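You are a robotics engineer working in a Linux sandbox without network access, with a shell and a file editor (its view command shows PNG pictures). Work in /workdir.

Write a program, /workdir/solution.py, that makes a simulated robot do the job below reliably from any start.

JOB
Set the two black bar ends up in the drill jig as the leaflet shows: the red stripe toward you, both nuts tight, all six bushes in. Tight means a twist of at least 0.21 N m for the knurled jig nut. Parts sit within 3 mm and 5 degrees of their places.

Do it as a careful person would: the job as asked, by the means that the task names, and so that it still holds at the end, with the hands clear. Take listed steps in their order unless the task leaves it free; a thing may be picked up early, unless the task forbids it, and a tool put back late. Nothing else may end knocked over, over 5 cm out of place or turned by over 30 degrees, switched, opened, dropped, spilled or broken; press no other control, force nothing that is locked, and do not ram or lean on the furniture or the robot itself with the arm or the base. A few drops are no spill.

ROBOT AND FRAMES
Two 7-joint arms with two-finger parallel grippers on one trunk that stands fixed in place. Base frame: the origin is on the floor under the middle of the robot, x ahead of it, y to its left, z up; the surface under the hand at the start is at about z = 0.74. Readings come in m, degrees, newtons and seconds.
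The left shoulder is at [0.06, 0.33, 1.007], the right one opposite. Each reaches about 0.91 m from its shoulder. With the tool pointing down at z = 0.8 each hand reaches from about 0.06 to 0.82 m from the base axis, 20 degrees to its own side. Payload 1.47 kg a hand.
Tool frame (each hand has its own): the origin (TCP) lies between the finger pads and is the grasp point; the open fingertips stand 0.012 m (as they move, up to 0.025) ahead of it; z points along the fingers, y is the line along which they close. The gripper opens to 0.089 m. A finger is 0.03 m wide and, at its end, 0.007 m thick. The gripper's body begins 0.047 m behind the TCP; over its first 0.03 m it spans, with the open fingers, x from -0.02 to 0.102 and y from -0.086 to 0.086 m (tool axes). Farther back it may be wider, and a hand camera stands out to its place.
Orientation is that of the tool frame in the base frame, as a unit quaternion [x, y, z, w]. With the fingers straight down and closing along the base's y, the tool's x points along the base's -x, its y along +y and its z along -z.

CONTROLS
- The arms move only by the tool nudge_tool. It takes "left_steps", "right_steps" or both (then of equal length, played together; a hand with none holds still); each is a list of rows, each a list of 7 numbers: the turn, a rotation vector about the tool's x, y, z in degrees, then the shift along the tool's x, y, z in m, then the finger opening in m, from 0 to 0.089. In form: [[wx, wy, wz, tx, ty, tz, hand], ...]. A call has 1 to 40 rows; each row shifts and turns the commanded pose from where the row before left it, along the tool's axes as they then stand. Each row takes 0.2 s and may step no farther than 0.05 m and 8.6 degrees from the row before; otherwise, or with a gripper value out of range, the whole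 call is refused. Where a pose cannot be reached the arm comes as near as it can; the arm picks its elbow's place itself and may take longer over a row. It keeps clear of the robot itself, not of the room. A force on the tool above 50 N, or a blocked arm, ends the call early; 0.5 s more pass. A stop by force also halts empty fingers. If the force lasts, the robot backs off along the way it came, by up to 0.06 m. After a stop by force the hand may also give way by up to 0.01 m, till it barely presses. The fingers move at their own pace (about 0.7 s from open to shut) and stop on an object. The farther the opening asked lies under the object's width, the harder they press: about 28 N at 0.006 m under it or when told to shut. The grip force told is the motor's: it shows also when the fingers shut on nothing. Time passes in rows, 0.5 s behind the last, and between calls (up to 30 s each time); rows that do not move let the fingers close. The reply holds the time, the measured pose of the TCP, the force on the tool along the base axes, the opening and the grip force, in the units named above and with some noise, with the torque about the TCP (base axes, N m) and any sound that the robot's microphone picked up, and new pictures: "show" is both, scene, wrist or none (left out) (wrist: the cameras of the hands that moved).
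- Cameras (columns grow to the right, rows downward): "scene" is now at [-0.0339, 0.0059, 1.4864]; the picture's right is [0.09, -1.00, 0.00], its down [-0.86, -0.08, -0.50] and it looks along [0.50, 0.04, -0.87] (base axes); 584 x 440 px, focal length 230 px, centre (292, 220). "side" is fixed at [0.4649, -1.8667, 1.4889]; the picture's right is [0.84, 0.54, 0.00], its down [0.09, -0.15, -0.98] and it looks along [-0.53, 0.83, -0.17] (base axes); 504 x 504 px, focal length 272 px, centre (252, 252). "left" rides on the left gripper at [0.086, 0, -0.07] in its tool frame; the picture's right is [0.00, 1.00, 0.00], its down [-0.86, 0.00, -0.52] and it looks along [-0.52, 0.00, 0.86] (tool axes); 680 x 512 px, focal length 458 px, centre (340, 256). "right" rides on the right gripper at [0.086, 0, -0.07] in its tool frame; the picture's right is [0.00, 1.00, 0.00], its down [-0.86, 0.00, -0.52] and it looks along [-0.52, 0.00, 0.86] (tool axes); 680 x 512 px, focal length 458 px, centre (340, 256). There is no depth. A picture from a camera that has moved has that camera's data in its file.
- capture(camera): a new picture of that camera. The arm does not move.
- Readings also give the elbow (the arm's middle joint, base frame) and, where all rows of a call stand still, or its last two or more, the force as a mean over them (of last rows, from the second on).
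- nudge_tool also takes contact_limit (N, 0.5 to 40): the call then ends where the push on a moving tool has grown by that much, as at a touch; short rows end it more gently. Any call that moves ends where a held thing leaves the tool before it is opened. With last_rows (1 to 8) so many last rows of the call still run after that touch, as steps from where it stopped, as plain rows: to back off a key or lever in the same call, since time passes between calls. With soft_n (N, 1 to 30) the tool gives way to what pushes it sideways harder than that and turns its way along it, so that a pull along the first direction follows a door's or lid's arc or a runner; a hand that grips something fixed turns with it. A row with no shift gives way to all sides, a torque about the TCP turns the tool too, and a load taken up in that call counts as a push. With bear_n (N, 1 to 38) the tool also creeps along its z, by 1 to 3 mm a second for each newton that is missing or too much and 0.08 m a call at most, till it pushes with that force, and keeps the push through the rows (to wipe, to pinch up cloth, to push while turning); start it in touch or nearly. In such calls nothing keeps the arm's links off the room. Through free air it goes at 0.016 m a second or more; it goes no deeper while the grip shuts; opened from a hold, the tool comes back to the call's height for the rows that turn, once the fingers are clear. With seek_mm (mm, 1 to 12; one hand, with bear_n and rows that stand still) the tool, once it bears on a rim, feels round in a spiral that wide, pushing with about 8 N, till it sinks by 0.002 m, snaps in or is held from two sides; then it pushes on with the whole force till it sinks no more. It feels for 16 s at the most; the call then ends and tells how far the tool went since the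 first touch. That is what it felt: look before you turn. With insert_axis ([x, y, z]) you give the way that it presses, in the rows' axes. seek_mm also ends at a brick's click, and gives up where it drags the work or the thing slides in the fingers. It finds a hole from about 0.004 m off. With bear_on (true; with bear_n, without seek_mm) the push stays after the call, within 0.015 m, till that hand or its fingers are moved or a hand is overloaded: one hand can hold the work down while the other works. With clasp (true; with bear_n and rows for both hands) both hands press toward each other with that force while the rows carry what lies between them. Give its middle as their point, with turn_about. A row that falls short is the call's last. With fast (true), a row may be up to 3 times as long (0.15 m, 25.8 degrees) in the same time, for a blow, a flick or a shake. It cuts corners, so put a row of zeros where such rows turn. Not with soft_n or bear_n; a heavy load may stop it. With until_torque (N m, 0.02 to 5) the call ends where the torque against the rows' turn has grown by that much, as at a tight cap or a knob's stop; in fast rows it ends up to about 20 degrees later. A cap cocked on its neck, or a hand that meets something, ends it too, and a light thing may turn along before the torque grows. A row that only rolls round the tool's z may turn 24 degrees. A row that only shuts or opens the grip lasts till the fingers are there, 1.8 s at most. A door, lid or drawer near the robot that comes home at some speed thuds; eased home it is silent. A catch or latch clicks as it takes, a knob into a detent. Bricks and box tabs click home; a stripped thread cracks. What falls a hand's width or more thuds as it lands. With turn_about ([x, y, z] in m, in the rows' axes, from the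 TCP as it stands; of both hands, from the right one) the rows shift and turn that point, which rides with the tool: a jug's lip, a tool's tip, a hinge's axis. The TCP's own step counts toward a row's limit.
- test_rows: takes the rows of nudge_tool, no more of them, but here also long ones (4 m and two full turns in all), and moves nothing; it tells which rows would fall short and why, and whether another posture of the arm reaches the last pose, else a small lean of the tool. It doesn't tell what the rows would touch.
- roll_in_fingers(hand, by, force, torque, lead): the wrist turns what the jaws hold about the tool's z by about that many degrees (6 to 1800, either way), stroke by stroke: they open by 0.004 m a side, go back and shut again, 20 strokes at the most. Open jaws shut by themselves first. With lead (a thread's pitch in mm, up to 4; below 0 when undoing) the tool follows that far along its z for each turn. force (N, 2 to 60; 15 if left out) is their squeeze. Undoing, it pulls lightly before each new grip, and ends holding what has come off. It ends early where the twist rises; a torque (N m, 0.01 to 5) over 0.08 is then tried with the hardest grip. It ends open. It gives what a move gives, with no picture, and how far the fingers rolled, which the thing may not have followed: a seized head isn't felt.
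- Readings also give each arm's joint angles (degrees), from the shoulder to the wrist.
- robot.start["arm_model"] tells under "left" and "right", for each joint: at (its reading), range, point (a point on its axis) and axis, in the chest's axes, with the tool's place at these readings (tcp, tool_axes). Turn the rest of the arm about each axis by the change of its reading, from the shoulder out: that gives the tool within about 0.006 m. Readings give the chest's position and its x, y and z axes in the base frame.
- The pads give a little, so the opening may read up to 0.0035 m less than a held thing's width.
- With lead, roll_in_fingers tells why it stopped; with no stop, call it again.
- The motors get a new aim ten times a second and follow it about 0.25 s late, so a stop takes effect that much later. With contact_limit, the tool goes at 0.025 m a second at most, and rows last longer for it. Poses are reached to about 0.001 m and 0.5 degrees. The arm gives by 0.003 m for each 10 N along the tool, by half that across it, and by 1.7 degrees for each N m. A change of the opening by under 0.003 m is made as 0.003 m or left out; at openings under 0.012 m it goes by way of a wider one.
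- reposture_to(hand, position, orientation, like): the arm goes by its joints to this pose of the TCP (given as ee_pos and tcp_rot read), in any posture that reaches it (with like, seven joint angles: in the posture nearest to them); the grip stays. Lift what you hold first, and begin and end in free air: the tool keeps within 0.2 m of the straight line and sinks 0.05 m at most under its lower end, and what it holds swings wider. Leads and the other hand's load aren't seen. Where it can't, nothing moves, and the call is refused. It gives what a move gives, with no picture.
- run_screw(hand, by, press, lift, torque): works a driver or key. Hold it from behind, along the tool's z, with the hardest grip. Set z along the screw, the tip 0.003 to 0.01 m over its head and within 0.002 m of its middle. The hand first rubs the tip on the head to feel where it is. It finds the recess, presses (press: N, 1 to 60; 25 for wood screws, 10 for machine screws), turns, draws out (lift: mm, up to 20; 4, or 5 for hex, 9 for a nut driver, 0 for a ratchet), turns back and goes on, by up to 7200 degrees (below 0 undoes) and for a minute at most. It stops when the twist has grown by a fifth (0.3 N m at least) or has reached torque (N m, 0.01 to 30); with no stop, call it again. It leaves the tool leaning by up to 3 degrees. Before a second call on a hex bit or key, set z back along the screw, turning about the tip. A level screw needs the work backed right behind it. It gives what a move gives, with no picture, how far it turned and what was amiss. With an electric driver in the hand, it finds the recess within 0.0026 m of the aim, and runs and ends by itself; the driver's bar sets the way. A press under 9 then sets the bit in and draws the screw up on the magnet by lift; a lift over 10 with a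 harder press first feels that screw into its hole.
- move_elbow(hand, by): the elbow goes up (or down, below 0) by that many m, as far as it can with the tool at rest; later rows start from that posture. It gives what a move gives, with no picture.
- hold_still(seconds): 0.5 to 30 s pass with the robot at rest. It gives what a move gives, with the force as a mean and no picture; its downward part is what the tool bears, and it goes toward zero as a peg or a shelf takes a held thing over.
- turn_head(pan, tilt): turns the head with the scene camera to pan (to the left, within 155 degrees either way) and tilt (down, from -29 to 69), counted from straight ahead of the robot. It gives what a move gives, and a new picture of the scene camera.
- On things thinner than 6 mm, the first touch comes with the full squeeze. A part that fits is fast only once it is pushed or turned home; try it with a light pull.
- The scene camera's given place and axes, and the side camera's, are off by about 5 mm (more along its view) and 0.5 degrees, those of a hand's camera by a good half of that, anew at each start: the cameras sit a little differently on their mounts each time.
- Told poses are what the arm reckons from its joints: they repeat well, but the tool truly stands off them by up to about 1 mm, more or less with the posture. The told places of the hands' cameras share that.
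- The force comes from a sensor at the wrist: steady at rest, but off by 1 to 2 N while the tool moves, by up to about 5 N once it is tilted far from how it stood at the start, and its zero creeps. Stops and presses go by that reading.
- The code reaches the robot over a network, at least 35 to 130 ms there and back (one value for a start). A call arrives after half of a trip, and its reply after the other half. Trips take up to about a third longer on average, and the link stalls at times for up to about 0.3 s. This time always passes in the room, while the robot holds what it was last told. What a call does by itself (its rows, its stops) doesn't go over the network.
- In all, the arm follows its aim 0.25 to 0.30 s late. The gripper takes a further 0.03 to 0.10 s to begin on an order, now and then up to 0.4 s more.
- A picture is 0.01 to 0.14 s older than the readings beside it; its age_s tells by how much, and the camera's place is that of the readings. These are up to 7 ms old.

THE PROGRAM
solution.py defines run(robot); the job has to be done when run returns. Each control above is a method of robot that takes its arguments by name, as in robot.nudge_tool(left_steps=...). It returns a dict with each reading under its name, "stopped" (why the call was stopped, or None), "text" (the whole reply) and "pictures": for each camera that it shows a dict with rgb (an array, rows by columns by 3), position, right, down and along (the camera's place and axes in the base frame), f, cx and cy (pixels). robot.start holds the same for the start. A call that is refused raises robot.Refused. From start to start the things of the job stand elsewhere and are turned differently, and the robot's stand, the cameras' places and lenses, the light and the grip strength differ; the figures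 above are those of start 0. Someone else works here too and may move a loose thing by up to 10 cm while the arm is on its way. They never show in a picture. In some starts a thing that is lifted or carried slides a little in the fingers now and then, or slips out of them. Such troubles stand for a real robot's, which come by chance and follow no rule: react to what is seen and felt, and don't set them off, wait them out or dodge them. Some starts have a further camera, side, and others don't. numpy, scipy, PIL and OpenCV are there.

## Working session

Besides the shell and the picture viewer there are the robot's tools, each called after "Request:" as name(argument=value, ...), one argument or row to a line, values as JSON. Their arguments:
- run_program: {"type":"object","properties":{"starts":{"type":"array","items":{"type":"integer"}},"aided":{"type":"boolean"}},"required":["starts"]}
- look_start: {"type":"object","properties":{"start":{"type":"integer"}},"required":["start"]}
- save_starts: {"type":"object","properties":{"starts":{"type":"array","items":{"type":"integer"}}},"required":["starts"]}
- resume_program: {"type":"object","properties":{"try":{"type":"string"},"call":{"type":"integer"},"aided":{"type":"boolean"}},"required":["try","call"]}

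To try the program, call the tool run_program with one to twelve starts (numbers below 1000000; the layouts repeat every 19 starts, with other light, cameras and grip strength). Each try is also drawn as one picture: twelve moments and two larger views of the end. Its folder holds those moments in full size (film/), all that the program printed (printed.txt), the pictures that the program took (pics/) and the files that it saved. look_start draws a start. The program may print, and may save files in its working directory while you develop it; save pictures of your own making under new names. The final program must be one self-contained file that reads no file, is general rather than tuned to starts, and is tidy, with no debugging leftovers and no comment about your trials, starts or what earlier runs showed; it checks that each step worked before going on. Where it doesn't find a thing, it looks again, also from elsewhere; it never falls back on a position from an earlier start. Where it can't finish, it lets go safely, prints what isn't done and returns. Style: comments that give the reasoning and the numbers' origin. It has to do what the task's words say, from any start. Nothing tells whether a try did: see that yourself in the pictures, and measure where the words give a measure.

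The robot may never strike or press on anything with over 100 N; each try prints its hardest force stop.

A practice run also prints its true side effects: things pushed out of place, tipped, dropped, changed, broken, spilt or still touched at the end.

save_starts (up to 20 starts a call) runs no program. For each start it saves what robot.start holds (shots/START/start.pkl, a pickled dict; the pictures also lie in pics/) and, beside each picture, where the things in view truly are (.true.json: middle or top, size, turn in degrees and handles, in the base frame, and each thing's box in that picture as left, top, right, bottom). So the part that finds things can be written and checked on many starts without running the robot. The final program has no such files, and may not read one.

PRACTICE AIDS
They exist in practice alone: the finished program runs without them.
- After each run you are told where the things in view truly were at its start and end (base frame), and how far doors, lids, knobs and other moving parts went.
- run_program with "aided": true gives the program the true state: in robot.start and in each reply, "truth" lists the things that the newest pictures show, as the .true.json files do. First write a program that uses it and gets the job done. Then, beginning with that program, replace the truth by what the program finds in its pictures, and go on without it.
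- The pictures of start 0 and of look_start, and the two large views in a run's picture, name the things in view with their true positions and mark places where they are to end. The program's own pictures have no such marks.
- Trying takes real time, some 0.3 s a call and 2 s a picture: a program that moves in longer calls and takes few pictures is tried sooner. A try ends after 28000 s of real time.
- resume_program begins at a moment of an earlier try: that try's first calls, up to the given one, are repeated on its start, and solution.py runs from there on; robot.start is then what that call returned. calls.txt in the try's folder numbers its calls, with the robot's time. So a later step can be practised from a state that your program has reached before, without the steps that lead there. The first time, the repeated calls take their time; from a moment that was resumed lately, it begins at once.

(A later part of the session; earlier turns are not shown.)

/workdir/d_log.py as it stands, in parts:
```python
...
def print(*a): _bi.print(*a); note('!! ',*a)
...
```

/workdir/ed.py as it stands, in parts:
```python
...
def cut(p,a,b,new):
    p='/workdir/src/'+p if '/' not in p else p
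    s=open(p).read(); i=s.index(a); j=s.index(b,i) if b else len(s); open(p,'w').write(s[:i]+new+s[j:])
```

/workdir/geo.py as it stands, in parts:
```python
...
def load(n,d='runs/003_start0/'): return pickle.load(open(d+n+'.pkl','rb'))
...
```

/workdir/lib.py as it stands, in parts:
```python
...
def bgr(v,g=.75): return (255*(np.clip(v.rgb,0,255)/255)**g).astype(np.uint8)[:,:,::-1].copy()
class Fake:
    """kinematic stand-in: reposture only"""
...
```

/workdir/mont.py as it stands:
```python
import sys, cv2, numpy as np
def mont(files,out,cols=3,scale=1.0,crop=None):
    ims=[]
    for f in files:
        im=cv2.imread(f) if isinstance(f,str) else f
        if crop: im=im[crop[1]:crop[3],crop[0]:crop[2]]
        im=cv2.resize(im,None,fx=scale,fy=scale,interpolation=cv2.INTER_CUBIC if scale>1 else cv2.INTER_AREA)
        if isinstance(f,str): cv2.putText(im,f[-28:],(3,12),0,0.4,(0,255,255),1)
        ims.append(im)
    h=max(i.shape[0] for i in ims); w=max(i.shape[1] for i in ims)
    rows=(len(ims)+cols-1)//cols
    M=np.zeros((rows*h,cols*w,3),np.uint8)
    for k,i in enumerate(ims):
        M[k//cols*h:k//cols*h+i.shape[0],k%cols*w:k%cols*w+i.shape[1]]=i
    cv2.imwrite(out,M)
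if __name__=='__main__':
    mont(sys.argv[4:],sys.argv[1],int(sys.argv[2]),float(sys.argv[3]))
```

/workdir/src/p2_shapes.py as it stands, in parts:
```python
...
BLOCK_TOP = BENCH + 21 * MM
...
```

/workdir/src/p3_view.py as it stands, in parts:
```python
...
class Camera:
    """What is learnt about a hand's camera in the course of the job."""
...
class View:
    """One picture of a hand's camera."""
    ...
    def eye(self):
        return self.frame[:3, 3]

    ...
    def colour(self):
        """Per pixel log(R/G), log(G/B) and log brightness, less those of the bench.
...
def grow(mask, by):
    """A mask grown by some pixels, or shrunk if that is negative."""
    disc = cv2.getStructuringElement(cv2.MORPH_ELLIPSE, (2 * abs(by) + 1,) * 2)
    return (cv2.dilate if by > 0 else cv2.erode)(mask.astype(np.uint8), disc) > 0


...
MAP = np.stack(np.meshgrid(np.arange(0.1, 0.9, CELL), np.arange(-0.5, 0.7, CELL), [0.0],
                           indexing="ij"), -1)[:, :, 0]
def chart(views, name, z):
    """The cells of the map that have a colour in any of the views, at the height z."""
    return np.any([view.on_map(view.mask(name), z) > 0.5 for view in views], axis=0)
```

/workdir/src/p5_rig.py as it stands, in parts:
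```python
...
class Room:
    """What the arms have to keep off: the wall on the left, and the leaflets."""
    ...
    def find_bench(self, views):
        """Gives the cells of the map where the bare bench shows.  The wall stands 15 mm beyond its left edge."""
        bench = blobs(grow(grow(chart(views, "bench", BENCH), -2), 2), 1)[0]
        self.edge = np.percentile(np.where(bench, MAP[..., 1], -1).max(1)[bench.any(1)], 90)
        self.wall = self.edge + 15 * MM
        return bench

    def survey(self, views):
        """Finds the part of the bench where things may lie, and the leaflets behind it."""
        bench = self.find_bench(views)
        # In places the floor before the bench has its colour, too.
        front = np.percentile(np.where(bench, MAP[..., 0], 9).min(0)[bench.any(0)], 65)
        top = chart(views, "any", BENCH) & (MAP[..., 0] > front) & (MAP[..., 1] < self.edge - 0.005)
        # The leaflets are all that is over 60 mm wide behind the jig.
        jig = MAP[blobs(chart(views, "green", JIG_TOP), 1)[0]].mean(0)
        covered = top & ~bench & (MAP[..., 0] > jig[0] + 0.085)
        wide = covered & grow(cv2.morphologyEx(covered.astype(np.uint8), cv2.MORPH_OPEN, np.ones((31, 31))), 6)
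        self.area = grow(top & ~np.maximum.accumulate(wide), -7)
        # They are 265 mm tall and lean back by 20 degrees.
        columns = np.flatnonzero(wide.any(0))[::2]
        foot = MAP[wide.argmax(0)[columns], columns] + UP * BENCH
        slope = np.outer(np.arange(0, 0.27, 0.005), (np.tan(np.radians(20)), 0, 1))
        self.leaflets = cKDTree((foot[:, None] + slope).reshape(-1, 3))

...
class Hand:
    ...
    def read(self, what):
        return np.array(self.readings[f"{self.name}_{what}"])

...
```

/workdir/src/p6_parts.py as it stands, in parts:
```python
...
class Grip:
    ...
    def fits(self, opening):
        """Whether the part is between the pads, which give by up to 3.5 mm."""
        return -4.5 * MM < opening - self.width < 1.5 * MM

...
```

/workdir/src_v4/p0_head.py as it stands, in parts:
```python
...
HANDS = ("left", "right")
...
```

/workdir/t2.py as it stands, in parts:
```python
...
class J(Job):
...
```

```bash
cd /workdir && ls runs | sed 's/_start/ /' | awk '{a[$1]=a[$1]" "$2} END{for(k in a) print k, a[k]}' | sort; cat lib.py; export OPENBLAS_NUM_THREADS=1; (timeout 560 python3 t2.py 19 20 21 22 23 24 25 26 27 28 > o1.txt 2>&1 &) ; timeout 560 python3 t2.py 29 30 31 32 33 34 35 36 37 38 39 40 > o2.txt 2>&1; cat o1.txt o2.txt
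```

```text
002  0
003  0
004  14
005  0 7
006  0 7
007  10 11 13 15 17 2 4 6 8 9
008  4
009  4
010  1 3 5
011  3
012  3
013  3
014  19 20 21 22 23 24 25 26 27 28 29 30
015  31 32 33 34 35 36 37 38 39 40
016  33 34 36 41 42 43 44 45
017  19 20 21 22 23 24 25 26 27 28 29 30
import glob,pickle,json,time,sys,os
for _f in sorted(glob.glob('/workdir/src/p*.py')): exec(compile(open(_f).read(),_f,'exec'))
from mont import mont
np.set_printoptions(precision=4,suppress=True,linewidth=170)
def tool_of(r,h):
    T=np.eye(4);T[:3,:3]=Rotation.from_quat(r[h+'_tcp_rot']).as_matrix();T[:3,3]=r[h+'_ee_pos'];return T
def start_views(i):
    st=pickle.load(open(f'/workdir/shots/{i}/start.pkl','rb'))
    return st,[View(st['pictures'][h],Camera(),tool_of(st,h),.089) for h in HANDS]
def bgr(v,g=.75): return (255*(np.clip(v.rgb,0,255)/255)**g).astype(np.uint8)[:,:,::-1].copy()
class Fake:
    """kinematic stand-in: reposture only"""
    class Refused(Exception): pass
    def __init__(s,i):
        s.start=pickle.load(open(f'/workdir/shots/{i}/start.pkl','rb')); s.state={k:v for k,v in s.start.items() if k!='pictures'}; s.n=0
    def reposture_to(s,hand,position,orientation,like):
        s.n+=1; s.state.update({hand+'_ee_pos':position,hand+'_tcp_rot':orientation,hand+'_joint angles':like,'stopped':None}); return dict(s.state)
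def fake(i):
    robot=Fake(i); readings=dict(robot.start)
    L,R=hands=[Hand(robot,n,readings) for n in HANDS]
    views=[h.view(robot.start) for h in hands]
    room=Room(views); L.other,R.other=R,L; L.room=R.room=room
    return robot,L,R,room,views
def load_views(path):
    raw=pickle.load(open(path,'rb')); cams={h:Camera() for h in HANDS}
    V=[View(p,cams[h],T,w) for h,p,T,w,_ in raw]
    truth={}
    for r in raw:
        for t in r[4] or []: truth[(t['name'],tuple(t['centre']))]=t
    return V,list(truth.values()),[r[0] for r in raw]
def mask_im(v):
    im=np.zeros(v.rgb.shape,np.uint8); im[v.mask('bench')]=(40,70,100); im[v.mask('beech')]=(0,200,200); im[v.mask('green')]=(0,160,0); im[v.mask('red')]=(0,0,255); im[v.mask('brass')]=(0,140,255)
    b,m=v.mask('black'),v.mask('metal'); im[b]=(255,0,0); im[m]=(255,255,255); im[b&m]=(255,150,150); return im
def overlay(v,things,others=(),z=1,crop=None,pad=30,g=.65):
    im=cv2.resize(bgr(v,g),None,fx=z,fy=z,interpolation=cv2.INTER_CUBIC); U=[]
    for t in things:
        P,_=visible_edges(v,t,others); uv=v.project(P)[0]; U.append(uv)
        for u,w in (uv+.5)*z-.5: cv2.circle(im,(int(round(u)),int(round(w))),1 if z>1 else 0,(0,255,0),-1)
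    if crop and len(np.vstack(U)):
        U=np.vstack(U); lo=np.maximum(U.min(0)-pad,0).astype(int)*z; hi=(U.max(0)+pad).astype(int)*z; im=im[lo[1]:hi[1],lo[0]:hi[0]]
    return im
def note(*a): pass
def job_for(d):
    i=int(d.split('start')[1].split('_')[0])%19; V,T,H=load_views(d+'/views.pkl')
    job=Job(Fake(i)); job.right.park(); job.room=job.left.room=job.right.room=Room(V[:2]); job.room.survey(V[:6])
    job.jig=Thing(JIG,search(JIG,'green',[pose(z=JIG_TOP,yaw=a) for a in range(-20,21,2)],V[2:6],[],job.room.area)[0])
    fit(job.jig,V[6:10],(10,10,0,0,0,2),reach=14,calibrate=True); job.take_stock(V[2:6]); job.left.travel(tool_pose(.45,.1,.94,180))
    return job,V,T
def map_im(job,z=1):
    im=np.zeros(job.room.area.shape+(3,),np.uint8); im[job.room.area]=(60,100,150)
    def put(P,c):
        ij=((P-MAP[0,0])[:,:2]/CELL).round().astype(int); k=(ij>=0).all(1)&(ij<im.shape[:2]).all(1); im[ij[k,0],ij[k,1]]=c if np.ndim(c)<2 else c[k]
    for th in job.known: put(th.skin,255)
    put(job.room.leaflets.data,(0,160,0))
    h=(job.strays[:,2]-BENCH)/.075; put(job.strays,np.c_[255*(1-h),0*h,255*h].astype(np.uint8))
    return cv2.resize(im[::-1,::-1].copy(),None,fx=z,fy=z,interpolation=cv2.INTER_NEAREST)
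class Run:
    def __init__(s,d):
        s.d=d=glob.glob(f'/workdir/runs/{d}*')[0] if '/' not in d else d
        s.raw=pickle.load(open(d+'/views.pkl','rb')); s.fits=pickle.load(open(d+'/fits.pkl','rb')); s.cams={h:Camera() for h in HANDS}; s.cache={}
        s.v(0).colour; s.v(1).colour
        for f in s.fits: s.cams[s.raw[f['views'][0]][0]].mount=f['mount']
    def v(s,n):
        if n not in s.cache: h,p,T,w,_=s.raw[n]; s.cache[n]=View(p,s.cams[h],T,w)
        return s.cache[n]
    def thing(s,name,F):
        K={s.kind.name:s.kind for s in STEPS}
        return Part(K[name],F) if name in K else Thing({'jig':JIG,'block':BLOCK}[name],F)
    def fit(s,i,which='after'):
        f=s.fits[i]; return s.thing(f['name'],f[which]),[s.v(n) for n in f['views']],[s.thing(*o) for o in f['others']]
    def show(s,i,z=3,crop=True,pad=25):
        t,V,O=s.fit(i); return overlay(V[-1],[t],O,z,crop,pad)
import io,zlib,__main__
def load_state(d,call,robot=None):
    f=glob.glob(f'/workdir/runs/{d}*/state_{call}.z')[0]; i=int(f.split('start')[1].split('/')[0].split('_')[0])%19; robot=robot or Fake(i)
    G={k:v for k,v in globals().items() if isinstance(v,(Kind,Shape,type))}
    G.update({'step%d'%i:s for i,s in enumerate(STEPS)}); G.update({'shape '+s.kind.name:s.kind.shape for s in STEPS}); G['robot']=robot
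    class U(pickle.Unpickler):
        def persistent_load(s,k): return G[k]
    job=U(io.BytesIO(zlib.decompress(open(f,'rb').read()))).load(); robot.state={k:v for k,v in job.left.readings.items() if k!='pictures'}
    return job
19 n19:  spi spi sad sad bri>(500,460) bar:l2 bar:l2 sle sle bri:l6 was:r0 was:r0 nut nut T T T sma sma mid mid lar lar 36s
20 n19:  spi spi sad sad bar:l2 bar:l2 sle sle bri1 was was nut nut T T T sma:l5 sma mid mid lar lar 36s
21 n19:  spi spi sad sad bar:l2 bar:l2 sle sle bri:l6 was was nut nut T T T sma sma:l4 mid mid lar lar 36s
22 n19:  spi spi sad sad bar:l2 bar:l2 sle sle bri:l6 was was nut nut T T T sma:l2 sma:l2 mid:l5 mid:l5 lar:l4 lar:l4 35s
29 n19:  spi spi sad sad bar:l2 bar:l2 sle sle bri:l6 was was nut nut T T T sma:l5 sma:l5 mid mid lar lar 38s
30 n19:  spi spi sad sad bar:l2 bar:r0 sle sle bri:l6 was was nut nut T T T sma:l5 sma:l5 mid mid lar lar 37s
31 n19:  spi spi sad sad sle>(500,320) bar:l2 bar:l2 sle sle bri:l7 was was nut nut T T T sma:l2 sma mid mid lar lar 39s
32 n19:  spi spi sad sad nut>(640,-39) bar:l2 bar:l2 sle sle:r0 bri:r4 was:r0 was:r0 nut:r0 nut:r0 T T T sma:r5 sma:r3 mid:r1 mid:r1 lar:r2 lar:r2 38s
Traceback (most recent call last):
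  File "/workdir/t2.py", line 51, in <module>
    t0=time.time(); job=offline(d); job.line='%d n%d: '%(i,len(job.parts)); play(job)
                        ~~~~~~~^^^
  File "/workdir/t2.py", line 38, in offline
    job.survey(0); job.left.travel(tool_pose(.45,.1,.94,180)); return job
    ~~~~~~~~~~^^^
  File "/workdir/src/p7_bench.py", line 45, in survey
    self.find_block(views, self.fallen if attempt % 2 == 0 else ())
    ~~~~~~~~~~~~~~~^^^^^^^^^^^^^^^^^^^^^^^^^^^^^^^^^^^^^^^^^^^^^^^^
  File "/workdir/src/p7_bench.py", line 106, in find_block
    block = self.block = Thing(BLOCK, self.locate("parts block", BLOCK, "beech", stances, views, [self.jig]))
                                      ~~~~~~~~~~~^^^^^^^^^^^^^^^^^^^^^^^^^^^^^^^^^^^^^^^^^^^^^^^^^^^^^^^^^^^
  File "/workdir/src/p7_bench.py", line 80, in locate
    raise Trouble(f"the {name} isn't to be seen")
lib.Trouble: the parts block isn't to be seen
```

```bash
cd /workdir && sleep 120; cat o1.txt; head -c 1500 runs/015_start33/log.txt; cat runs/015_start33/printed.txt | head; echo; head -c 1500 runs/016_start33/log.txt
```

```text
19 n19:  spi spi sad sad bri>(500,460) bar:l2 bar:l2 sle sle bri:l6 was:r0 was:r0 nut nut T T T sma sma mid mid lar lar 36s
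20 n19:  spi spi sad sad bar:l2 bar:l2 sle sle bri1 was was nut nut T T T sma:l5 sma mid mid lar lar 36s
21 n19:  spi spi sad sad bar:l2 bar:l2 sle sle bri:l6 was was nut nut T T T sma sma:l4 mid mid lar lar 36s
22 n19:  spi spi sad sad bar:l2 bar:l2 sle sle bri:l6 was was nut nut T T T sma:l2 sma:l2 mid:l5 mid:l5 lar:l4 lar:l4 35s
23 n19:  spi spi sad sad sle>(580,220) bar:l2 bar:l2 sle sle bri:l9 was:r0 was:r0 nut nut T T T sma sma mid mid lar lar 39s
24 n19:  spi:r0 spi:r0 sad:r0 sad:r0 bar:l2 bar:l2 sle sle bri:l9 was:r0 was:r0 nut nut T T T sma:l5 sma:l5 mid mid lar lar 35s
25 n19:  spi spi sad sad nut>(680,180) bar bar:l2 sle sle bri1 was was nut nut:r0 T T T sma:r4 sma:r4 mid:r3 mid:r3 lar:r3 lar:r3 40s
== carry_out put in the left spigot
== survey
   c1 r repos  t5 [ 300.2 -420.  1149.7] F [-0.2  0.   0.2] w88.8 q3 1  
   c2 l nudge2  t6 [ 388.6  460.1 1089.5] F [-0.2 -0.1 -0.2] w88.8 q3 30  
   c3 l repos  t12 [ 470.1  405.5 1079.9] F [-0.1  0.  -0.1] w88.8 q3 14  
   c4 l nudge1 {'show': 'wrist'} t13 [ 470.   405.7 1079.9] F [-0.1  0.2 -0.1] w88.8 q3 14  
   c5 l repos  t15 [ 470.1   79.7 1080.2] F [-0.2  0.5 -0.2] w88.8 q3 3  
   c6 l nudge1 {'show': 'wrist'} t16 [ 470.2   80.1 1080.1] F [-0.2  0.3 -0.1] w88.8 q3 3  
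   c7 l repos  t20 [ 470.1  -50.  1079.8] F [ 0.  -0.3  0. ] w88.8 q3 -2  
   c8 l nudge1 {'show': 'wrist'} t21 [ 470.   -50.  1080.3] F [-0.2  0.  -0.1] w88.8 q3 -2  
   c9 l repos  t24 [ 470.1  199.4 1080.2] F [ 0.   0.1 -0.1] w88.8 q3 -5  
   c10 l nudge1 {'show': 'wrist'} t25 [ 469.8  200.2 1079.9] F [-0.1  0.1 -0.1] w88.8 q3 -5  
   c11 l repos  t31 [457.9 162.2 940.2] F [-0.2  0.   0.1] w88.8 q3 -7  
   c12 l nudge1 {'show': 'wrist'} t32 [457.9 162.4 940.3] F [-0.3  0.   0. ] w88.8 q3 -7  
   c13 l repos  t34 [458.1 162.  940. ] F [-0.4  0.1  0. ] w88.8 q3 -2  
   c14 l nudge1 {'show': 'wrist'} t35 [458.1 161.8 940. ] F [-0.5  0.1  0. ] w88.8 q3 -2  
   c15 l repos  t38 [458.2 162.3 939.9] F [-0.4  0.3 -0.1] w88.8 q3 2  
   c16 l nudge1 {'show': 'wrist'} t38 [458.3 162.  939.8] F [-0.4  0.1  0. ] w88.8 q3 2  
   c17 l repos  t41 [458.  161.8 940.1] F [-0.2 -0.1 -0.3] w88.8 q3 7  
   c18 l nudge1 {'show': 'wrist'} t42 [457.9 161.9 940. ] F [ 0.  -0.1 -0Trying to put in the left washer: the right arm finds no clear way to [0.24 0.34 0.91].
Trying to put in the left washer: the right arm finds no clear way to [0.24 0.34 0.91].
Trying to put in the left washer: the right arm finds no clear way to [0.24 0.34 0.91].
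Trying to put in the left washer: the right arm finds no clear way to [0.24 0.34 0.91].
Trying to put in the left washer: the right arm finds no clear way to [0.24 0.34 0.91].
Trying to put in the left washer: the right arm finds no clear way to [0.24 0.34 0.91].
Trying to put in the left washer: the right arm finds no clear way to [0.24 0.34 0.91].
Giving up, since there is no way to put in the left washer.  Not done: put in the left washer; put in the right washer; put in the left nut; put in the right nut; tighten the left nut; tighten the right nut; tighten the left nut; put in the left small bush; put in the right small bush; put in the left middle bush; put in the right middle bush; put in the left large bush; put in the right large bush.

== carry_out put in the left spigot
== survey
   c1 r repos  t5 [ 299.6 -420.2 1150. ] F [0.1 0.2 0.1] w88.8 q3 1  
   c2 l nudge2  t6 [ 388.5  460.1 1089.5] F [-0.2 -0.2 -0.1] w88.8 q3 30  
   c3 l repos  t12 [ 470.2  405.5 1080.2] F [-0.1  0.1 -0.1] w88.8 q3 14  
   c4 l nudge1 {'show': 'wrist'} t13 [ 470.1  405.7 1080.1] F [-0.4  0.2  0. ] w88.8 q3 14  
   c5 l repos  t15 [ 469.7   79.8 1080.2] F [-0.3  0.3 -0.1] w88.8 q3 6  
   c6 l nudge1 {'show': 'wrist'} t16 [ 469.8   80.2 1080.3] F [-0.4  0.3  0. ] w88.8 q3 6  
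   c7 l repos  t20 [ 469.9  -49.4 1079.8] F [-0.1 -0.2 -0.1] w88.8 q3 -3  
   c8 l nudge1 {'show': 'wrist'} t21 [ 469.9  -49.5 1080.2] F [-0.1 -0.1 -0.1] w88.8 q3 -3  
   c9 l repos  t24 [ 470.4  198.5 1079.6] F [ 0.  -0.3 -0.1] w88.8 q3 -4  
   c10 l nudge1 {'show': 'wrist'} t25 [ 469.9  199.7 1079.6] F [-0.1 -0.1  0.1] w88.8 q3 -4  
   c11 l repos  t31 [457.6 163.9 940.2] F [-0.3 -0.1  0. ] w88.8 q3 -5  
   c12 l nudge1 {'show': 'wrist'} t32 [457.6 164.1 940.2] F [-0.2  0.   0. ] w88.8 q3 -5  
   c13 l repos  t34 [457.8 164.1 939.7] F [-0.6 -0.1 -0.1] w88.8 q3 0  
   c14 l nudge1 {'show': 'wrist'} t35 [457.8 164.2 939.7] F [-0.5  0.1  0. ] w88.8 q3 0  
   c15 l repos  t38 [458.2 164.2 939.7] F [-0.3  0.2  0. ] w88.8 q3 4  
   c16 l nudge1 {'show': 'wrist'} t38 [458.2 164.1 939.7] F [-0.1  0.2 -0.3] w88.8 q3 4  
   c17 l repos  t41 [457.6 164.2 940.3] F [-0.4 -0.3  0. ] w88.8 q3 1  
   c18 l nudge1 {'show': 'wrist'} t42 [457.5 164.2 940.2] F [-0.2  0.2 -0.2] w
```

```bash
cd /workdir && export OPENBLAS_NUM_THREADS=1 && cat > t20.py <<'EOF'
from t2 import *
d=sys.argv[1]
i=int(d.split('start')[1])%19; raw=pickle.load(open(d+'/views.pkl','rb')); job=J(Fake(i)); cams={h.name:h.camera for h in job.hands}
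for c in cams.values(): c.wood=None
job.V=[View(p,cams[h],T,w) for h,p,T,w,_ in raw[:10]]; job.start_views=job.V[:2]; job.V[0].colour; job.V[1].colour
ims=[]
_s=Room.survey
def s2(self,views):
    _s(self,views); print('edge',self.edge,'area',self.area.sum())
    im=np.zeros(self.area.shape+(3,),np.uint8); b=self.find_bench(views); im[b]=(60,100,150); im[self.area,1]=200
    im[chart(views,'beech',BLOCK_TOP)]=(0,255,255)
    ims.append(im[::-1,::-1].copy())
Room.survey=s2
try: job.survey(0)
except Trouble as e: print(e)
print(job.jig.frame, job.left.camera.mount, job.left.camera.wood)
cv2.imwrite('v/a.png',np.hstack(ims))
cv2.imwrite('v/b.png',np.vstack([np.hstack([bgr(v) for v in job.V[2:4]]),np.hstack([bgr(v) for v in job.V[4:6]])]))
EOF
python3 t20.py runs/015_start33
```

```text
edge 0.590000000000001 area 123413
edge 0.586000000000001 area 107857
the parts block isn't to be seen
[[ 1.      0.0078 -0.      0.4582]
 [-0.0078  1.      0.      0.1597]
 [ 0.     -0.      1.      0.76  ]
 [ 0.      0.      0.      1.    ]] [[ 1.     -0.0009  0.0016  0.0006]
 [ 0.0009  1.     -0.0042 -0.0015]
 [-0.0016  0.0042  1.      0.0056]
 [ 0.      0.      0.      1.    ]] [0.1656 0.212  4.6567]
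```

View /workdir/v/a.png

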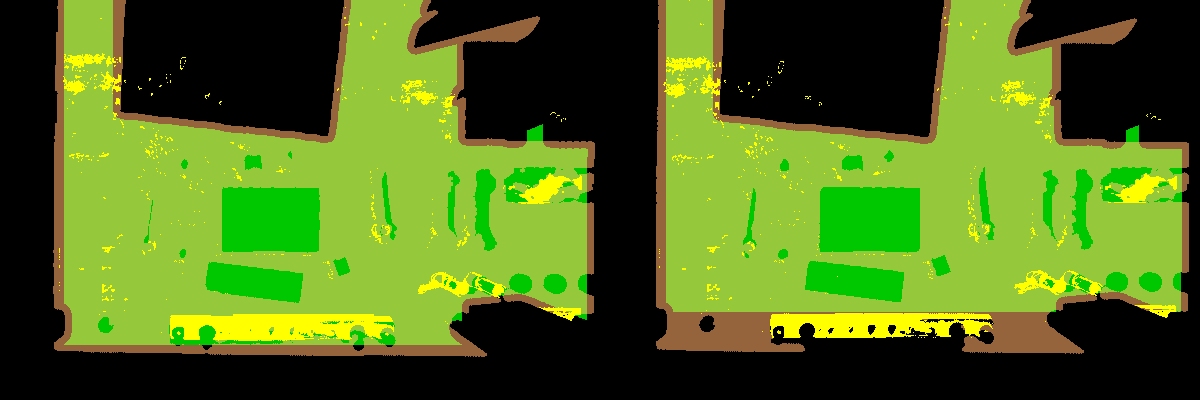

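View /workdir/v/b.png

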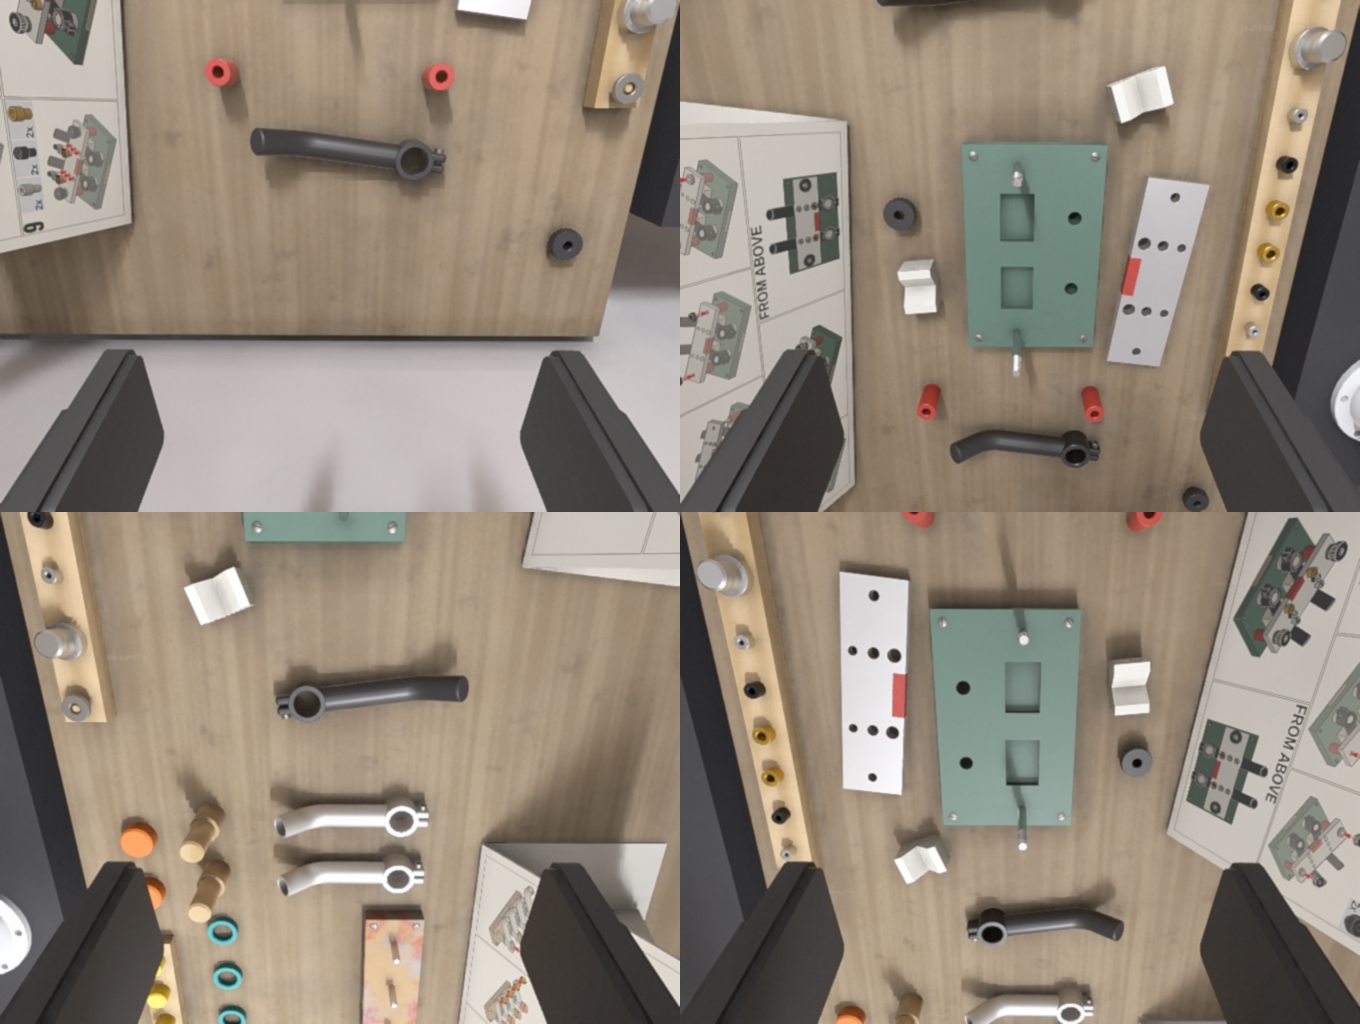

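```bash
cd /workdir && cat o1.txt | cut -c1-200 | tail -n 4; export OPENBLAS_NUM_THREADS=1 && cat > t21.py <<'EOF'
from lib import *
for d in sorted(glob.glob('runs/01[4567]_start*')):
    i=int(d.split('start')[1])
    if i%2!=int(sys.argv[1]): continue
    raw=pickle.load(open(d+'/views.pkl','rb')); fits=pickle.load(open(d+'/fits.pkl','rb')); cams={h:Camera() for h in HANDS}
    V=[View(p,cams[h],T,w) for h,p,T,w,_ in raw[:6]]; V[0].colour; V[1].colour
    out=''
    for m in (np.eye(4),fits[1]['mount']):
        cams['left'].mount=m
        room=Room(V); bench=room.find_bench(V)
        both=bench|grow(grow(chart(V,'beech',BLOCK_TOP),-2),2)
        for b in (bench,both):
            f=np.where(b,MAP[...,0],9).min(0)[b.any(0)]
            out+=' '+str((np.percentile(f,[10,25,40,50,65,75])*1e3).round().astype(int))
        out+=' |'
    print(d[5:],i%19,out,'blockx %.0f'%([f for f in fits if f['name']=='block'][0]['after'][0,3]*1e3),flush=True)
EOF
(python3 t21.py 0 > o1.txt 2>&1 &); python3 t21.py 1 > o2.txt 2>&1; sleep 5; cat o1.txt o2.txt | sort -k2 -n
```

```text
25 n19:  spi spi sad sad nut>(680,180) bar bar:l2 sle sle bri1 was was nut nut:r0 T T T sma:r4 sma:r4 mid:r3 mid:r3 lar:r3 lar:r3 40s
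26 n19:  spi:r0 spi:r0 sad sad bar:l2 bar:l2 sle sle bri was:r0 was:r0 nut:r0 nut:r0 T T T sma:r1 sma:r0 mid:r3 mid:r3 lar:r3 lar:r3 36s
27 n19:  spi spi sad sad bar:l2 bar:l2 sle sle bri was was nut nut T T T sma sma mid mid lar lar 36s
28 n19:  spi spi sad sad bar:l2 bar sle sle bri:l8 was was nut nut T T T sma:l4 sma:l4 mid mid lar lar 35s
014_start19 0  [192 192 194 194 194 198] [192 192 194 194 194 198] | [194 194 194 194 194 196] [194 194 194 194 194 196] | blockx 251
015_start38 0  [190 190 190 192 196 198] [190 190 190 192 196 198] | [194 194 194 194 196 198] [194 194 194 194 196 198] | blockx 252
017_start19 0  [192 192 192 194 196 198] [192 192 192 194 196 198] | [194 194 194 194 194 196] [194 194 194 194 194 196] | blockx 251
014_start20 1  [194 194 194 194 196 230] [194 194 194 194 196 225] | [196 196 196 196 198 232] [196 196 196 196 198 228] | blockx 252
015_start39 1  [192 192 192 194 196 228] [192 192 192 194 196 226] | [194 194 194 194 196 226] [194 194 194 194 196 226] | blockx 250
017_start20 1  [194 194 194 194 196 250] [194 194 194 194 196 226] | [196 196 196 196 198 234] [196 196 196 196 198 230] | blockx 252
014_start21 2  [294 296 296 296 296 298] [294 296 296 296 296 298] | [296 296 296 296 296 296] [296 296 296 296 296 296] | blockx 338
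015_start40 2  [292 294 294 294 296 296] [292 294 294 294 296 296] | [294 296 296 296 298 298] [294 296 296 296 298 298] | blockx 338
017_start21 2  [294 296 296 296 296 298] [294 296 296 296 296 298] | [294 296 296 296 296 296] [294 296 296 296 296 296] | blockx 338
014_start22 3  [204 208 246 246 250 254] [204 208 246 246 250 254] | [206 206 246 246 250 253] [206 206 246 246 250 253] | blockx 317
016_start41 3  [198 200 242 242 244 252] [198 200 242 242 244 252] | [204 204 246 246 248 256] [204 204 246 246 248 256] | blockx 316
017_start22 3  [204 208 246 246 250 252] [204 208 246 246 250 252] | [206 208 246 246 250 252] [206 208 246 246 250 252] | blockx 317
014_start23 4  [190 190 190 190 200 202] [190 190 190 190 200 202] | [194 194 196 196 196 198] [194 194 196 196 196 198] | blockx 265
016_start42 4  [192 194 194 194 196 198] [192 194 194 194 196 198] | [192 194 194 194 196 197] [192 194 194 194 196 197] | blockx 264
017_start23 4  [190 190 190 190 200 202] [190 190 190 190 200 202] | [194 194 196 196 196 198] [194 194 196 196 196 198] | blockx 265
014_start24 5  [196 196 196 196 198 200] [196 196 196 196 198 200] | [194 194 196 196 196 200] [194 194 196 196 196 200] | blockx 255
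016_start43 5  [194 194 194 194 196 198] [194 194 194 194 196 198] | [194 194 194 194 194 198] [194 194 194 194 194 198] | blockx 254
017_start24 5  [196 196 196 196 198 200] [196 196 196 196 198 200] | [194 194 196 196 196 200] [194 194 196 196 196 200] | blockx 255
014_start25 6  [294 294 294 294 296 296] [294 294 294 294 294 296] | [294 294 294 294 296 296] [294 294 294 294 296 296] | blockx 356
016_start44 6  [288 288 290 290 294 294] [288 288 290 290 294 294] | [296 296 296 296 296 296] [296 296 296 296 296 296] | blockx 357
017_start25 6  [294 294 294 294 294 296] [294 294 294 294 294 296] | [294 294 294 294 296 296] [294 294 294 294 296 296] | blockx 356
014_start26 7  [196 198 198 198 198 238] [196 198 198 198 198 228] | [196 196 196 196 196 239] [196 196 196 196 196 239] | blockx 245
016_start45 7  [196 196 196 196 198 238] [196 196 196 196 198 232] | [194 194 194 194 196 238] [194 194 194 194 196 234] | blockx 244
017_start26 7  [196 196 198 198 198 221] [196 196 198 198 198 217] | [194 196 196 196 196 236] [194 196 196 196 196 230] | blockx 245
014_start27 8  [294 296 296 296 298 298] [294 296 296 296 298 298] | [295 296 296 296 296 296] [294 296 296 296 296 296] | blockx 352
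017_start27 8  [294 296 296 296 298 298] [294 296 296 296 298 298] | [294 296 296 296 296 296] [294 296 296 296 296 296] | blockx 352
014_start28 9  [200 238 240 240 242 248] [200 238 240 240 242 248] | [206 242 244 244 246 258] [206 242 244 244 246 258] | blockx 295
017_start28 9  [201 238 240 241 242 248] [201 236 240 241 242 248] | [204 242 244 244 246 257] [204 242 244 244 246 257] | blockx 295
014_start29 10  [202 204 244 246 246 250] [202 204 244 246 246 250] | [204 206 246 246 248 252] [204 206 246 246 248 252] | blockx 339
017_start29 10  [202 204 244 246 246 250] [202 204 244 246 246 250] | [204 206 246 246 248 252] [204 206 246 246 248 252] | blockx 339
014_start30 11  [290 290 292 294 294 294] [290 290 292 294 294 294] | [292 294 294 294 296 296] [292 292 294 294 296 296] | blockx 336
017_start30 11  [290 290 292 294 294 294] [290 290 292 294 294 294] | [292 292 294 294 296 296] [292 292 294 294 296 296] | blockx 336
015_start31 12  [202 204 242 242 248 265] [202 204 242 242 248 265] | [204 206 246 246 248 268] [204 206 246 246 248 268] | blockx 299
015_start32 13  [204 208 246 248 252 258] [204 208 246 248 252 258] | [204 204 248 248 250 257] [204 204 248 248 250 257] | blockx 300
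015_start33 14  [188 188 190 192 194 198] [188 188 190 192 194 198] | [194 196 198 202 260 262] [194 196 198 202 226 244] | blockx 243
016_start33 14  [188 188 190 192 194 198] [188 188 190 192 194 198] | [194 196 198 202 260 262] [194 196 198 202 226 246] | blockx 243
015_start34 15  [292 292 292 292 292 294] [292 292 292 292 292 294] | [294 296 296 296 296 296] [294 296 296 296 296 296] | blockx 345
016_start34 15  [292 292 292 292 292 294] [292 292 292 292 292 294] | [294 296 296 296 296 297] [294 296 296 296 296 297] | blockx 345
015_start35 16  [288 288 290 290 290 292] [288 288 290 290 290 292] | [296 296 296 298 298 298] [296 296 296 298 298 298] | blockx 355
015_start36 17  [240 242 242 244 250 252] [240 242 242 244 250 252] | [242 244 244 246 248 252] [242 244 244 246 248 252] | blockx 291
016_start36 17  [240 242 244 244 250 252] [240 242 244 244 250 252] | [242 244 246 246 248 251] [242 244 246 246 248 251] | blockx 291
015_start37 18  [204 210 244 244 252 254] [204 210 244 244 252 254] | [202 204 246 246 246 252] [202 204 246 246 246 252] | blockx 287
```

```bash
cd /workdir && cat ed.py && python3 - <<'EOF'
import re
p='src/p5_rig.py'; s=open(p).read()
old='''        # In places the floor before the bench has its colour, too.
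        front = np.percentile(np.where(bench, MAP[..., 0], 9).min(0)[bench.any(0)], 65)
'''
new='''        # Its front edge is where most columns of the map begin, within 6 mm: in
        # places the floor has its colour too, and the parts block may hide it.
        wooden = bench | grow(grow(chart(views, "beech", BLOCK_TOP), -2), 2)
        begins = np.bincount(wooden.argmax(0)[wooden.any(0)], minlength=len(MAP))
        front = MAP[np.convolve(begins, (1, 2, 3, 4, 3, 2, 1), "same").argmax(), 0, 0]
'''
assert old in s; open(p,'w').write(s.replace(old,new))
EOF
cat > t21.py <<'EOF'
from lib import *
for d in sorted(glob.glob('runs/01[456]_start*')):
    i=int(d.split('start')[1])
    if i%2!=int(sys.argv[1]): continue
    raw=pickle.load(open(d+'/views.pkl','rb')); fits=pickle.load(open(d+'/fits.pkl','rb')); cams={h:Camera() for h in HANDS}
    V=[View(p,cams[h],T,w) for h,p,T,w,_ in raw[:6]]; V[0].colour; V[1].colour
    out=''
    for m in (np.eye(4),fits[1]['mount']):
        cams['left'].mount=m
        room=Room(V); bench=room.find_bench(V)
        wooden=bench|grow(grow(chart(V,'beech',BLOCK_TOP),-2),2)
        begins = np.bincount(wooden.argmax(0)[wooden.any(0)], minlength=len(MAP))
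        c=np.convolve(begins, (1, 2, 3, 4, 3, 2, 1), "same"); k=c.argmax(); c2=c.copy(); c2[max(k-8,0):k+9]=0
        room.survey(V)
        out+=' front %.0f (%d) second %.0f (%d) edge %.0f area %d |'%(MAP[k,0,0]*1e3,c[k],MAP[c2.argmax(),0,0]*1e3,c2.max(),room.edge*1e3,room.area.sum())
    print(d[5:],i%19,out,flush=True)
EOF
export OPENBLAS_NUM_THREADS=1; (python3 t21.py 0 > o1.txt 2>&1 &); python3 t21.py 1 > o2.txt 2>&1; sleep 8; cat o1.txt o2.txt | sort -k2 -n
```

```text
def sub(p,a,b):
    p='/workdir/src/'+p if '/' not in p else p
    s=open(p).read(); assert s.count(a)==1,(p,a,s.count(a)); open(p,'w').write(s.replace(a,b))
def cut(p,a,b,new):
    p='/workdir/src/'+p if '/' not in p else p
    s=open(p).read(); i=s.index(a); j=s.index(b,i) if b else len(s); open(p,'w').write(s[:i]+new+s[j:])
014_start19 0  front 194 (1376) second 280 (194) edge 534 area 114085 | front 194 (1570) second 280 (184) edge 534 area 114173 |
015_start38 0  front 190 (1156) second 284 (197) edge 540 area 119104 | front 194 (1420) second 288 (166) edge 536 area 116826 |
014_start20 1  front 194 (1306) second 294 (155) edge 534 area 116745 | front 196 (1394) second 296 (154) edge 536 area 116452 |
015_start39 1  front 192 (1253) second 282 (223) edge 536 area 117000 | front 194 (1360) second 280 (213) edge 534 area 116740 |
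014_start21 2  front 296 (1841) second 222 (19) edge 586 area 116978 | front 296 (2001) second 226 (19) edge 586 area 119130 |
015_start40 2  front 294 (1721) second 230 (22) edge 586 area 119989 | front 296 (1802) second 228 (22) edge 586 area 118911 |
014_start22 3  front 246 (693) second 206 (493) edge 536 area 116972 | front 246 (739) second 206 (584) edge 536 area 117031 |
016_start41 3  front 242 (696) second 200 (588) edge 536 area 117124 | front 246 (700) second 204 (620) edge 534 area 114961 |
014_start23 4  front 190 (1167) second 278 (183) edge 532 area 123763 | front 196 (1368) second 282 (172) edge 536 area 122988 |
016_start42 4  front 194 (1350) second 292 (163) edge 534 area 118187 | front 194 (1384) second 292 (168) edge 536 area 118691 |
014_start24 5  front 196 (1414) second 294 (156) edge 486 area 111295 | front 196 (1275) second 294 (158) edge 484 area 110633 |
016_start43 5  front 194 (1378) second 296 (157) edge 486 area 114044 | front 194 (1425) second 294 (155) edge 486 area 114067 |
014_start25 6  front 294 (1585) second 246 (34) edge 488 area 112312 | front 294 (1682) second 242 (31) edge 484 area 111428 |
016_start44 6  front 290 (1260) second 554 (7) edge 494 area 114023 | front 296 (1754) second 528 (7) edge 486 area 109934 |
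014_start26 7  front 198 (1335) second 294 (155) edge 484 area 114768 | front 196 (1423) second 294 (160) edge 486 area 115790 |
016_start45 7  front 196 (1343) second 294 (153) edge 484 area 114620 | front 194 (1382) second 296 (154) edge 486 area 115486 |
014_start27 8  front 296 (1682) second 244 (26) edge 582 area 118202 | front 296 (1973) second 228 (19) edge 586 area 121296 |
014_start28 9  front 240 (975) second 200 (213) edge 544 area 118479 | front 244 (902) second 204 (268) edge 536 area 114868 |
014_start29 10  front 246 (787) second 202 (555) edge 540 area 116746 | front 246 (764) second 204 (565) edge 540 area 116193 |
014_start30 11  front 294 (1371) second 214 (47) edge 490 area 109166 | front 294 (1464) second 222 (25) edge 486 area 107590 |
015_start31 12  front 242 (611) second 204 (565) edge 586 area 123134 | front 246 (739) second 204 (625) edge 584 area 121285 |
015_start32 13  front 248 (636) second 204 (459) edge 488 area 115956 | front 248 (793) second 204 (554) edge 486 area 115535 |
015_start33 14  front 190 (1181) second 296 (127) edge 590 area 124213 | front 196 (858) second 224 (333) edge 586 area 120026 |
016_start33 14  front 190 (1179) second 294 (124) edge 592 area 124712 | front 196 (857) second 224 (336) edge 586 area 120228 |
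015_start34 15  front 292 (1457) second 310 (78) edge 490 area 112138 | front 296 (1701) second 218 (38) edge 488 area 110595 |
016_start34 15  front 292 (1444) second 310 (78) edge 490 area 111800 | front 296 (1627) second 226 (31) edge 488 area 110211 |
015_start35 16  front 290 (1304) second 308 (115) edge 486 area 108656 | front 298 (1496) second 222 (45) edge 486 area 105642 |
015_start36 17  front 242 (1033) second 328 (102) edge 532 area 115207 | front 244 (1150) second 328 (103) edge 536 area 115519 |
016_start36 17  front 242 (1015) second 328 (100) edge 532 area 115351 | front 246 (1178) second 330 (101) edge 536 area 115250 |
015_start37 18  front 244 (569) second 208 (392) edge 538 area 116117 | front 246 (816) second 202 (546) edge 534 area 114346 |
```

```bash
cd /workdir && python3 - <<'EOF'
from ed import *
cut('p5_rig.py','        # Its front edge is where most','        top = chart(','''        # Its front edge doesn't show all along: the parts block may hide it, and
        # for up to a third of its length the floor before it has the same colour.
        wooden = bench | grow(grow(chart(views, "beech", BLOCK_TOP), -2), 2)
        front = np.percentile(np.where(wooden, MAP[..., 0], 9).min(0)[wooden.any(0)], 55)
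''')
EOF
export OPENBLAS_NUM_THREADS=1; (timeout 560 python3 t2.py 33 34 35 > o1.txt 2>&1 &) ; timeout 560 python3 t2.py 36 37 38 > o2.txt 2>&1; sleep 10; cat o1.txt o2.txt
```

```text
33 n19:  spi:r0 spi:r0 sad sad nut>(600,260) bar:l2 bar:l2 sle sle bri1 was:r1>(320,160) was was nut nut T T T sma sma mid mid lar lar 40s
34 n19:  spi spi sad sad nut:r0>(700,-39) bar:l2 bar:l2 sle sle bri:l4 was was nut:r0 nut:r0 T T T sma:r0 sma:r4 mid:r1 mid:r1 lar:r2 lar:r2 36s
35 n19:  spi spi sad sad bar:l2 bar:l2 sle sle bri:l2 was was nut nut:r0 T T T sma:r4 sma:r4 mid:r3 mid:r3 lar:r3 lar:r3 32s
36 n19:  spi spi sad sad>(640,-19) sad nut>(640,-19) bar:l2 bar:l2 sle sle bri:l7 was was nut nut T T T sma:l2 sma:l2 mid:l5 mid:l5 lar:l4 lar:l4 37s
37 n19:  spi spi sad sad nut>(540,280) bar:l2 bar:l2 sle sle bri:l7 was was nut nut T T T sma:l2 sma:l2 mid mid lar lar 36s
38 n19:  spi spi sad sad bri>(560,440) bar bar sle sle bri:l7 was:r0 was:r0 nut nut T T T sma sma mid mid lar lar 33s
```

```bash
cd /workdir && cat t17.py t18.py t19.py; head -5 runs/017_start23/printed.txt | cut -c1-200
```

```text
from t14 import *
from t2 import J
import re
def replay(run,step_text,nth=0):
    """state at a step, and the view groups of its nth survey"""
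    d=glob.glob(f'/workdir/runs/{run}*')[0]; L=open(d+'/log.txt').read().split('\n')
    i=next(k for k,l in enumerate(L) if l.startswith('== carry_out') and step_text in l); call=int(L[i+1].split()[1])
    job=load_state(run,call); job.__class__=J; r=Run(run)
    for h in job.hands: r.cams[h.name]=h.camera
    r.cache={}
    n=1; k=0; groups=None
    for j,l in enumerate(L):
        if j>i and l.startswith('== survey'):
            if k==nth: groups=[[]]
            k+=1
        if "'show': 'wrist'" in l:
            n+=1
            if groups is not None: groups[-1].append(n)
        if groups is not None and l.startswith('   stock'): break
    V=groups[0]; over=[n for n in V if r.raw[n][2][2,3]>1.05]; close=[n for n in V if r.raw[n][2][2,3]<.93]
    job.overview=lambda a:[r.v(n) for n in over]
    def close_views(spot,height):
        vs=[r.v(n) for n in close if np.linalg.norm((r.raw[n][2][:3,3]-spot)[:2])<.03][:4]
        if not vs: print('   (no close views at',(spot*1e3).round(),')')
        return vs
    job.close_views=close_views; job.change_to=lambda h: setattr(job,'hand',h)
    return job,r
import lib
def note(*a): print(*a)
lib.note=note
from t17 import *
K={k.name:k for k in (SPIGOT,SADDLE,BAR,SLEEVE,PLATE,WASHER,NUT,*BUSHES)}
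run,step,nth,kind=sys.argv[1:5]
job,r=replay(run,step,int(nth)); kind=K[kind]; t0=time.time()
job.fallen={kind}; job.survey(1); print('%.0fs'%(time.time()-t0))
ims=[]
for part in [p for p in job.parts if p.kind is kind and p.base is None]:
    print(part,(part.frame[:3,3]*1e3).round(),part.frame[2,:3].round(2))
    for v in job.close_views(part.skin.mean(0),0):
        c=np.clip(v.project(part.skin.mean(0))[0].astype(int),0,(679,511)); im=overlay(v,[part],job.known,2); h=220 if kind in(BAR,PLATE) else 80
        ims.append(cv2.resize(cv2.copyMakeBorder(im,600,600,600,600,0)[600+2*(c[1]-h):600+2*(c[1]+h),600+2*(c[0]-h):600+2*(c[0]+h)],(320,320),interpolation=cv2.INTER_AREA))
if ims: cv2.imwrite('v/%s.png'%run,np.hstack(ims[-4:]))
job.line=''; t0=time.time()
try: job.bring(job.todo[0]); print('ok',job.line)
except Trouble as e: print('FAIL',e,job.line)
print('%.0fs'%(time.time()-t0))
from t17 import *
job,r=replay('017_start23','right bar end',0)
job.fallen={BAR}; job.survey(1); part=[p for p in job.parts if p.kind is BAR][0]
pts=job.obstacles(part,part.frame)
for g in BAR.fallen_grips:
    if g.suits(part.frame):
        T=part.frame@g.tool; sh=hand_shape(g.wide); o=sh.outside(apply(inverse(T),pts)); i=o.argmin()
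        print(((g.tool@g.pinch)[:3,3]*1e3).round(),T[2,1:3].round(2),round(o[i]*1e3,1),(pts[i]*1e3).round(),(apply(inverse(T),pts[i])*1e3).round(),np.isfinite(job.best_turn(job.left,part,part.frame,g)[0]))
Trying to put in the left saddle: the saddle has left the fingers.
Trying to put in the right saddle: the saddle has left the fingers.
Trying to put in the right bar end: the bar end has left the fingers.
Trying to put in the right bar end: no hand can take the bar end.
Trying to put in the right bar end: no hand can take the bar end.
```

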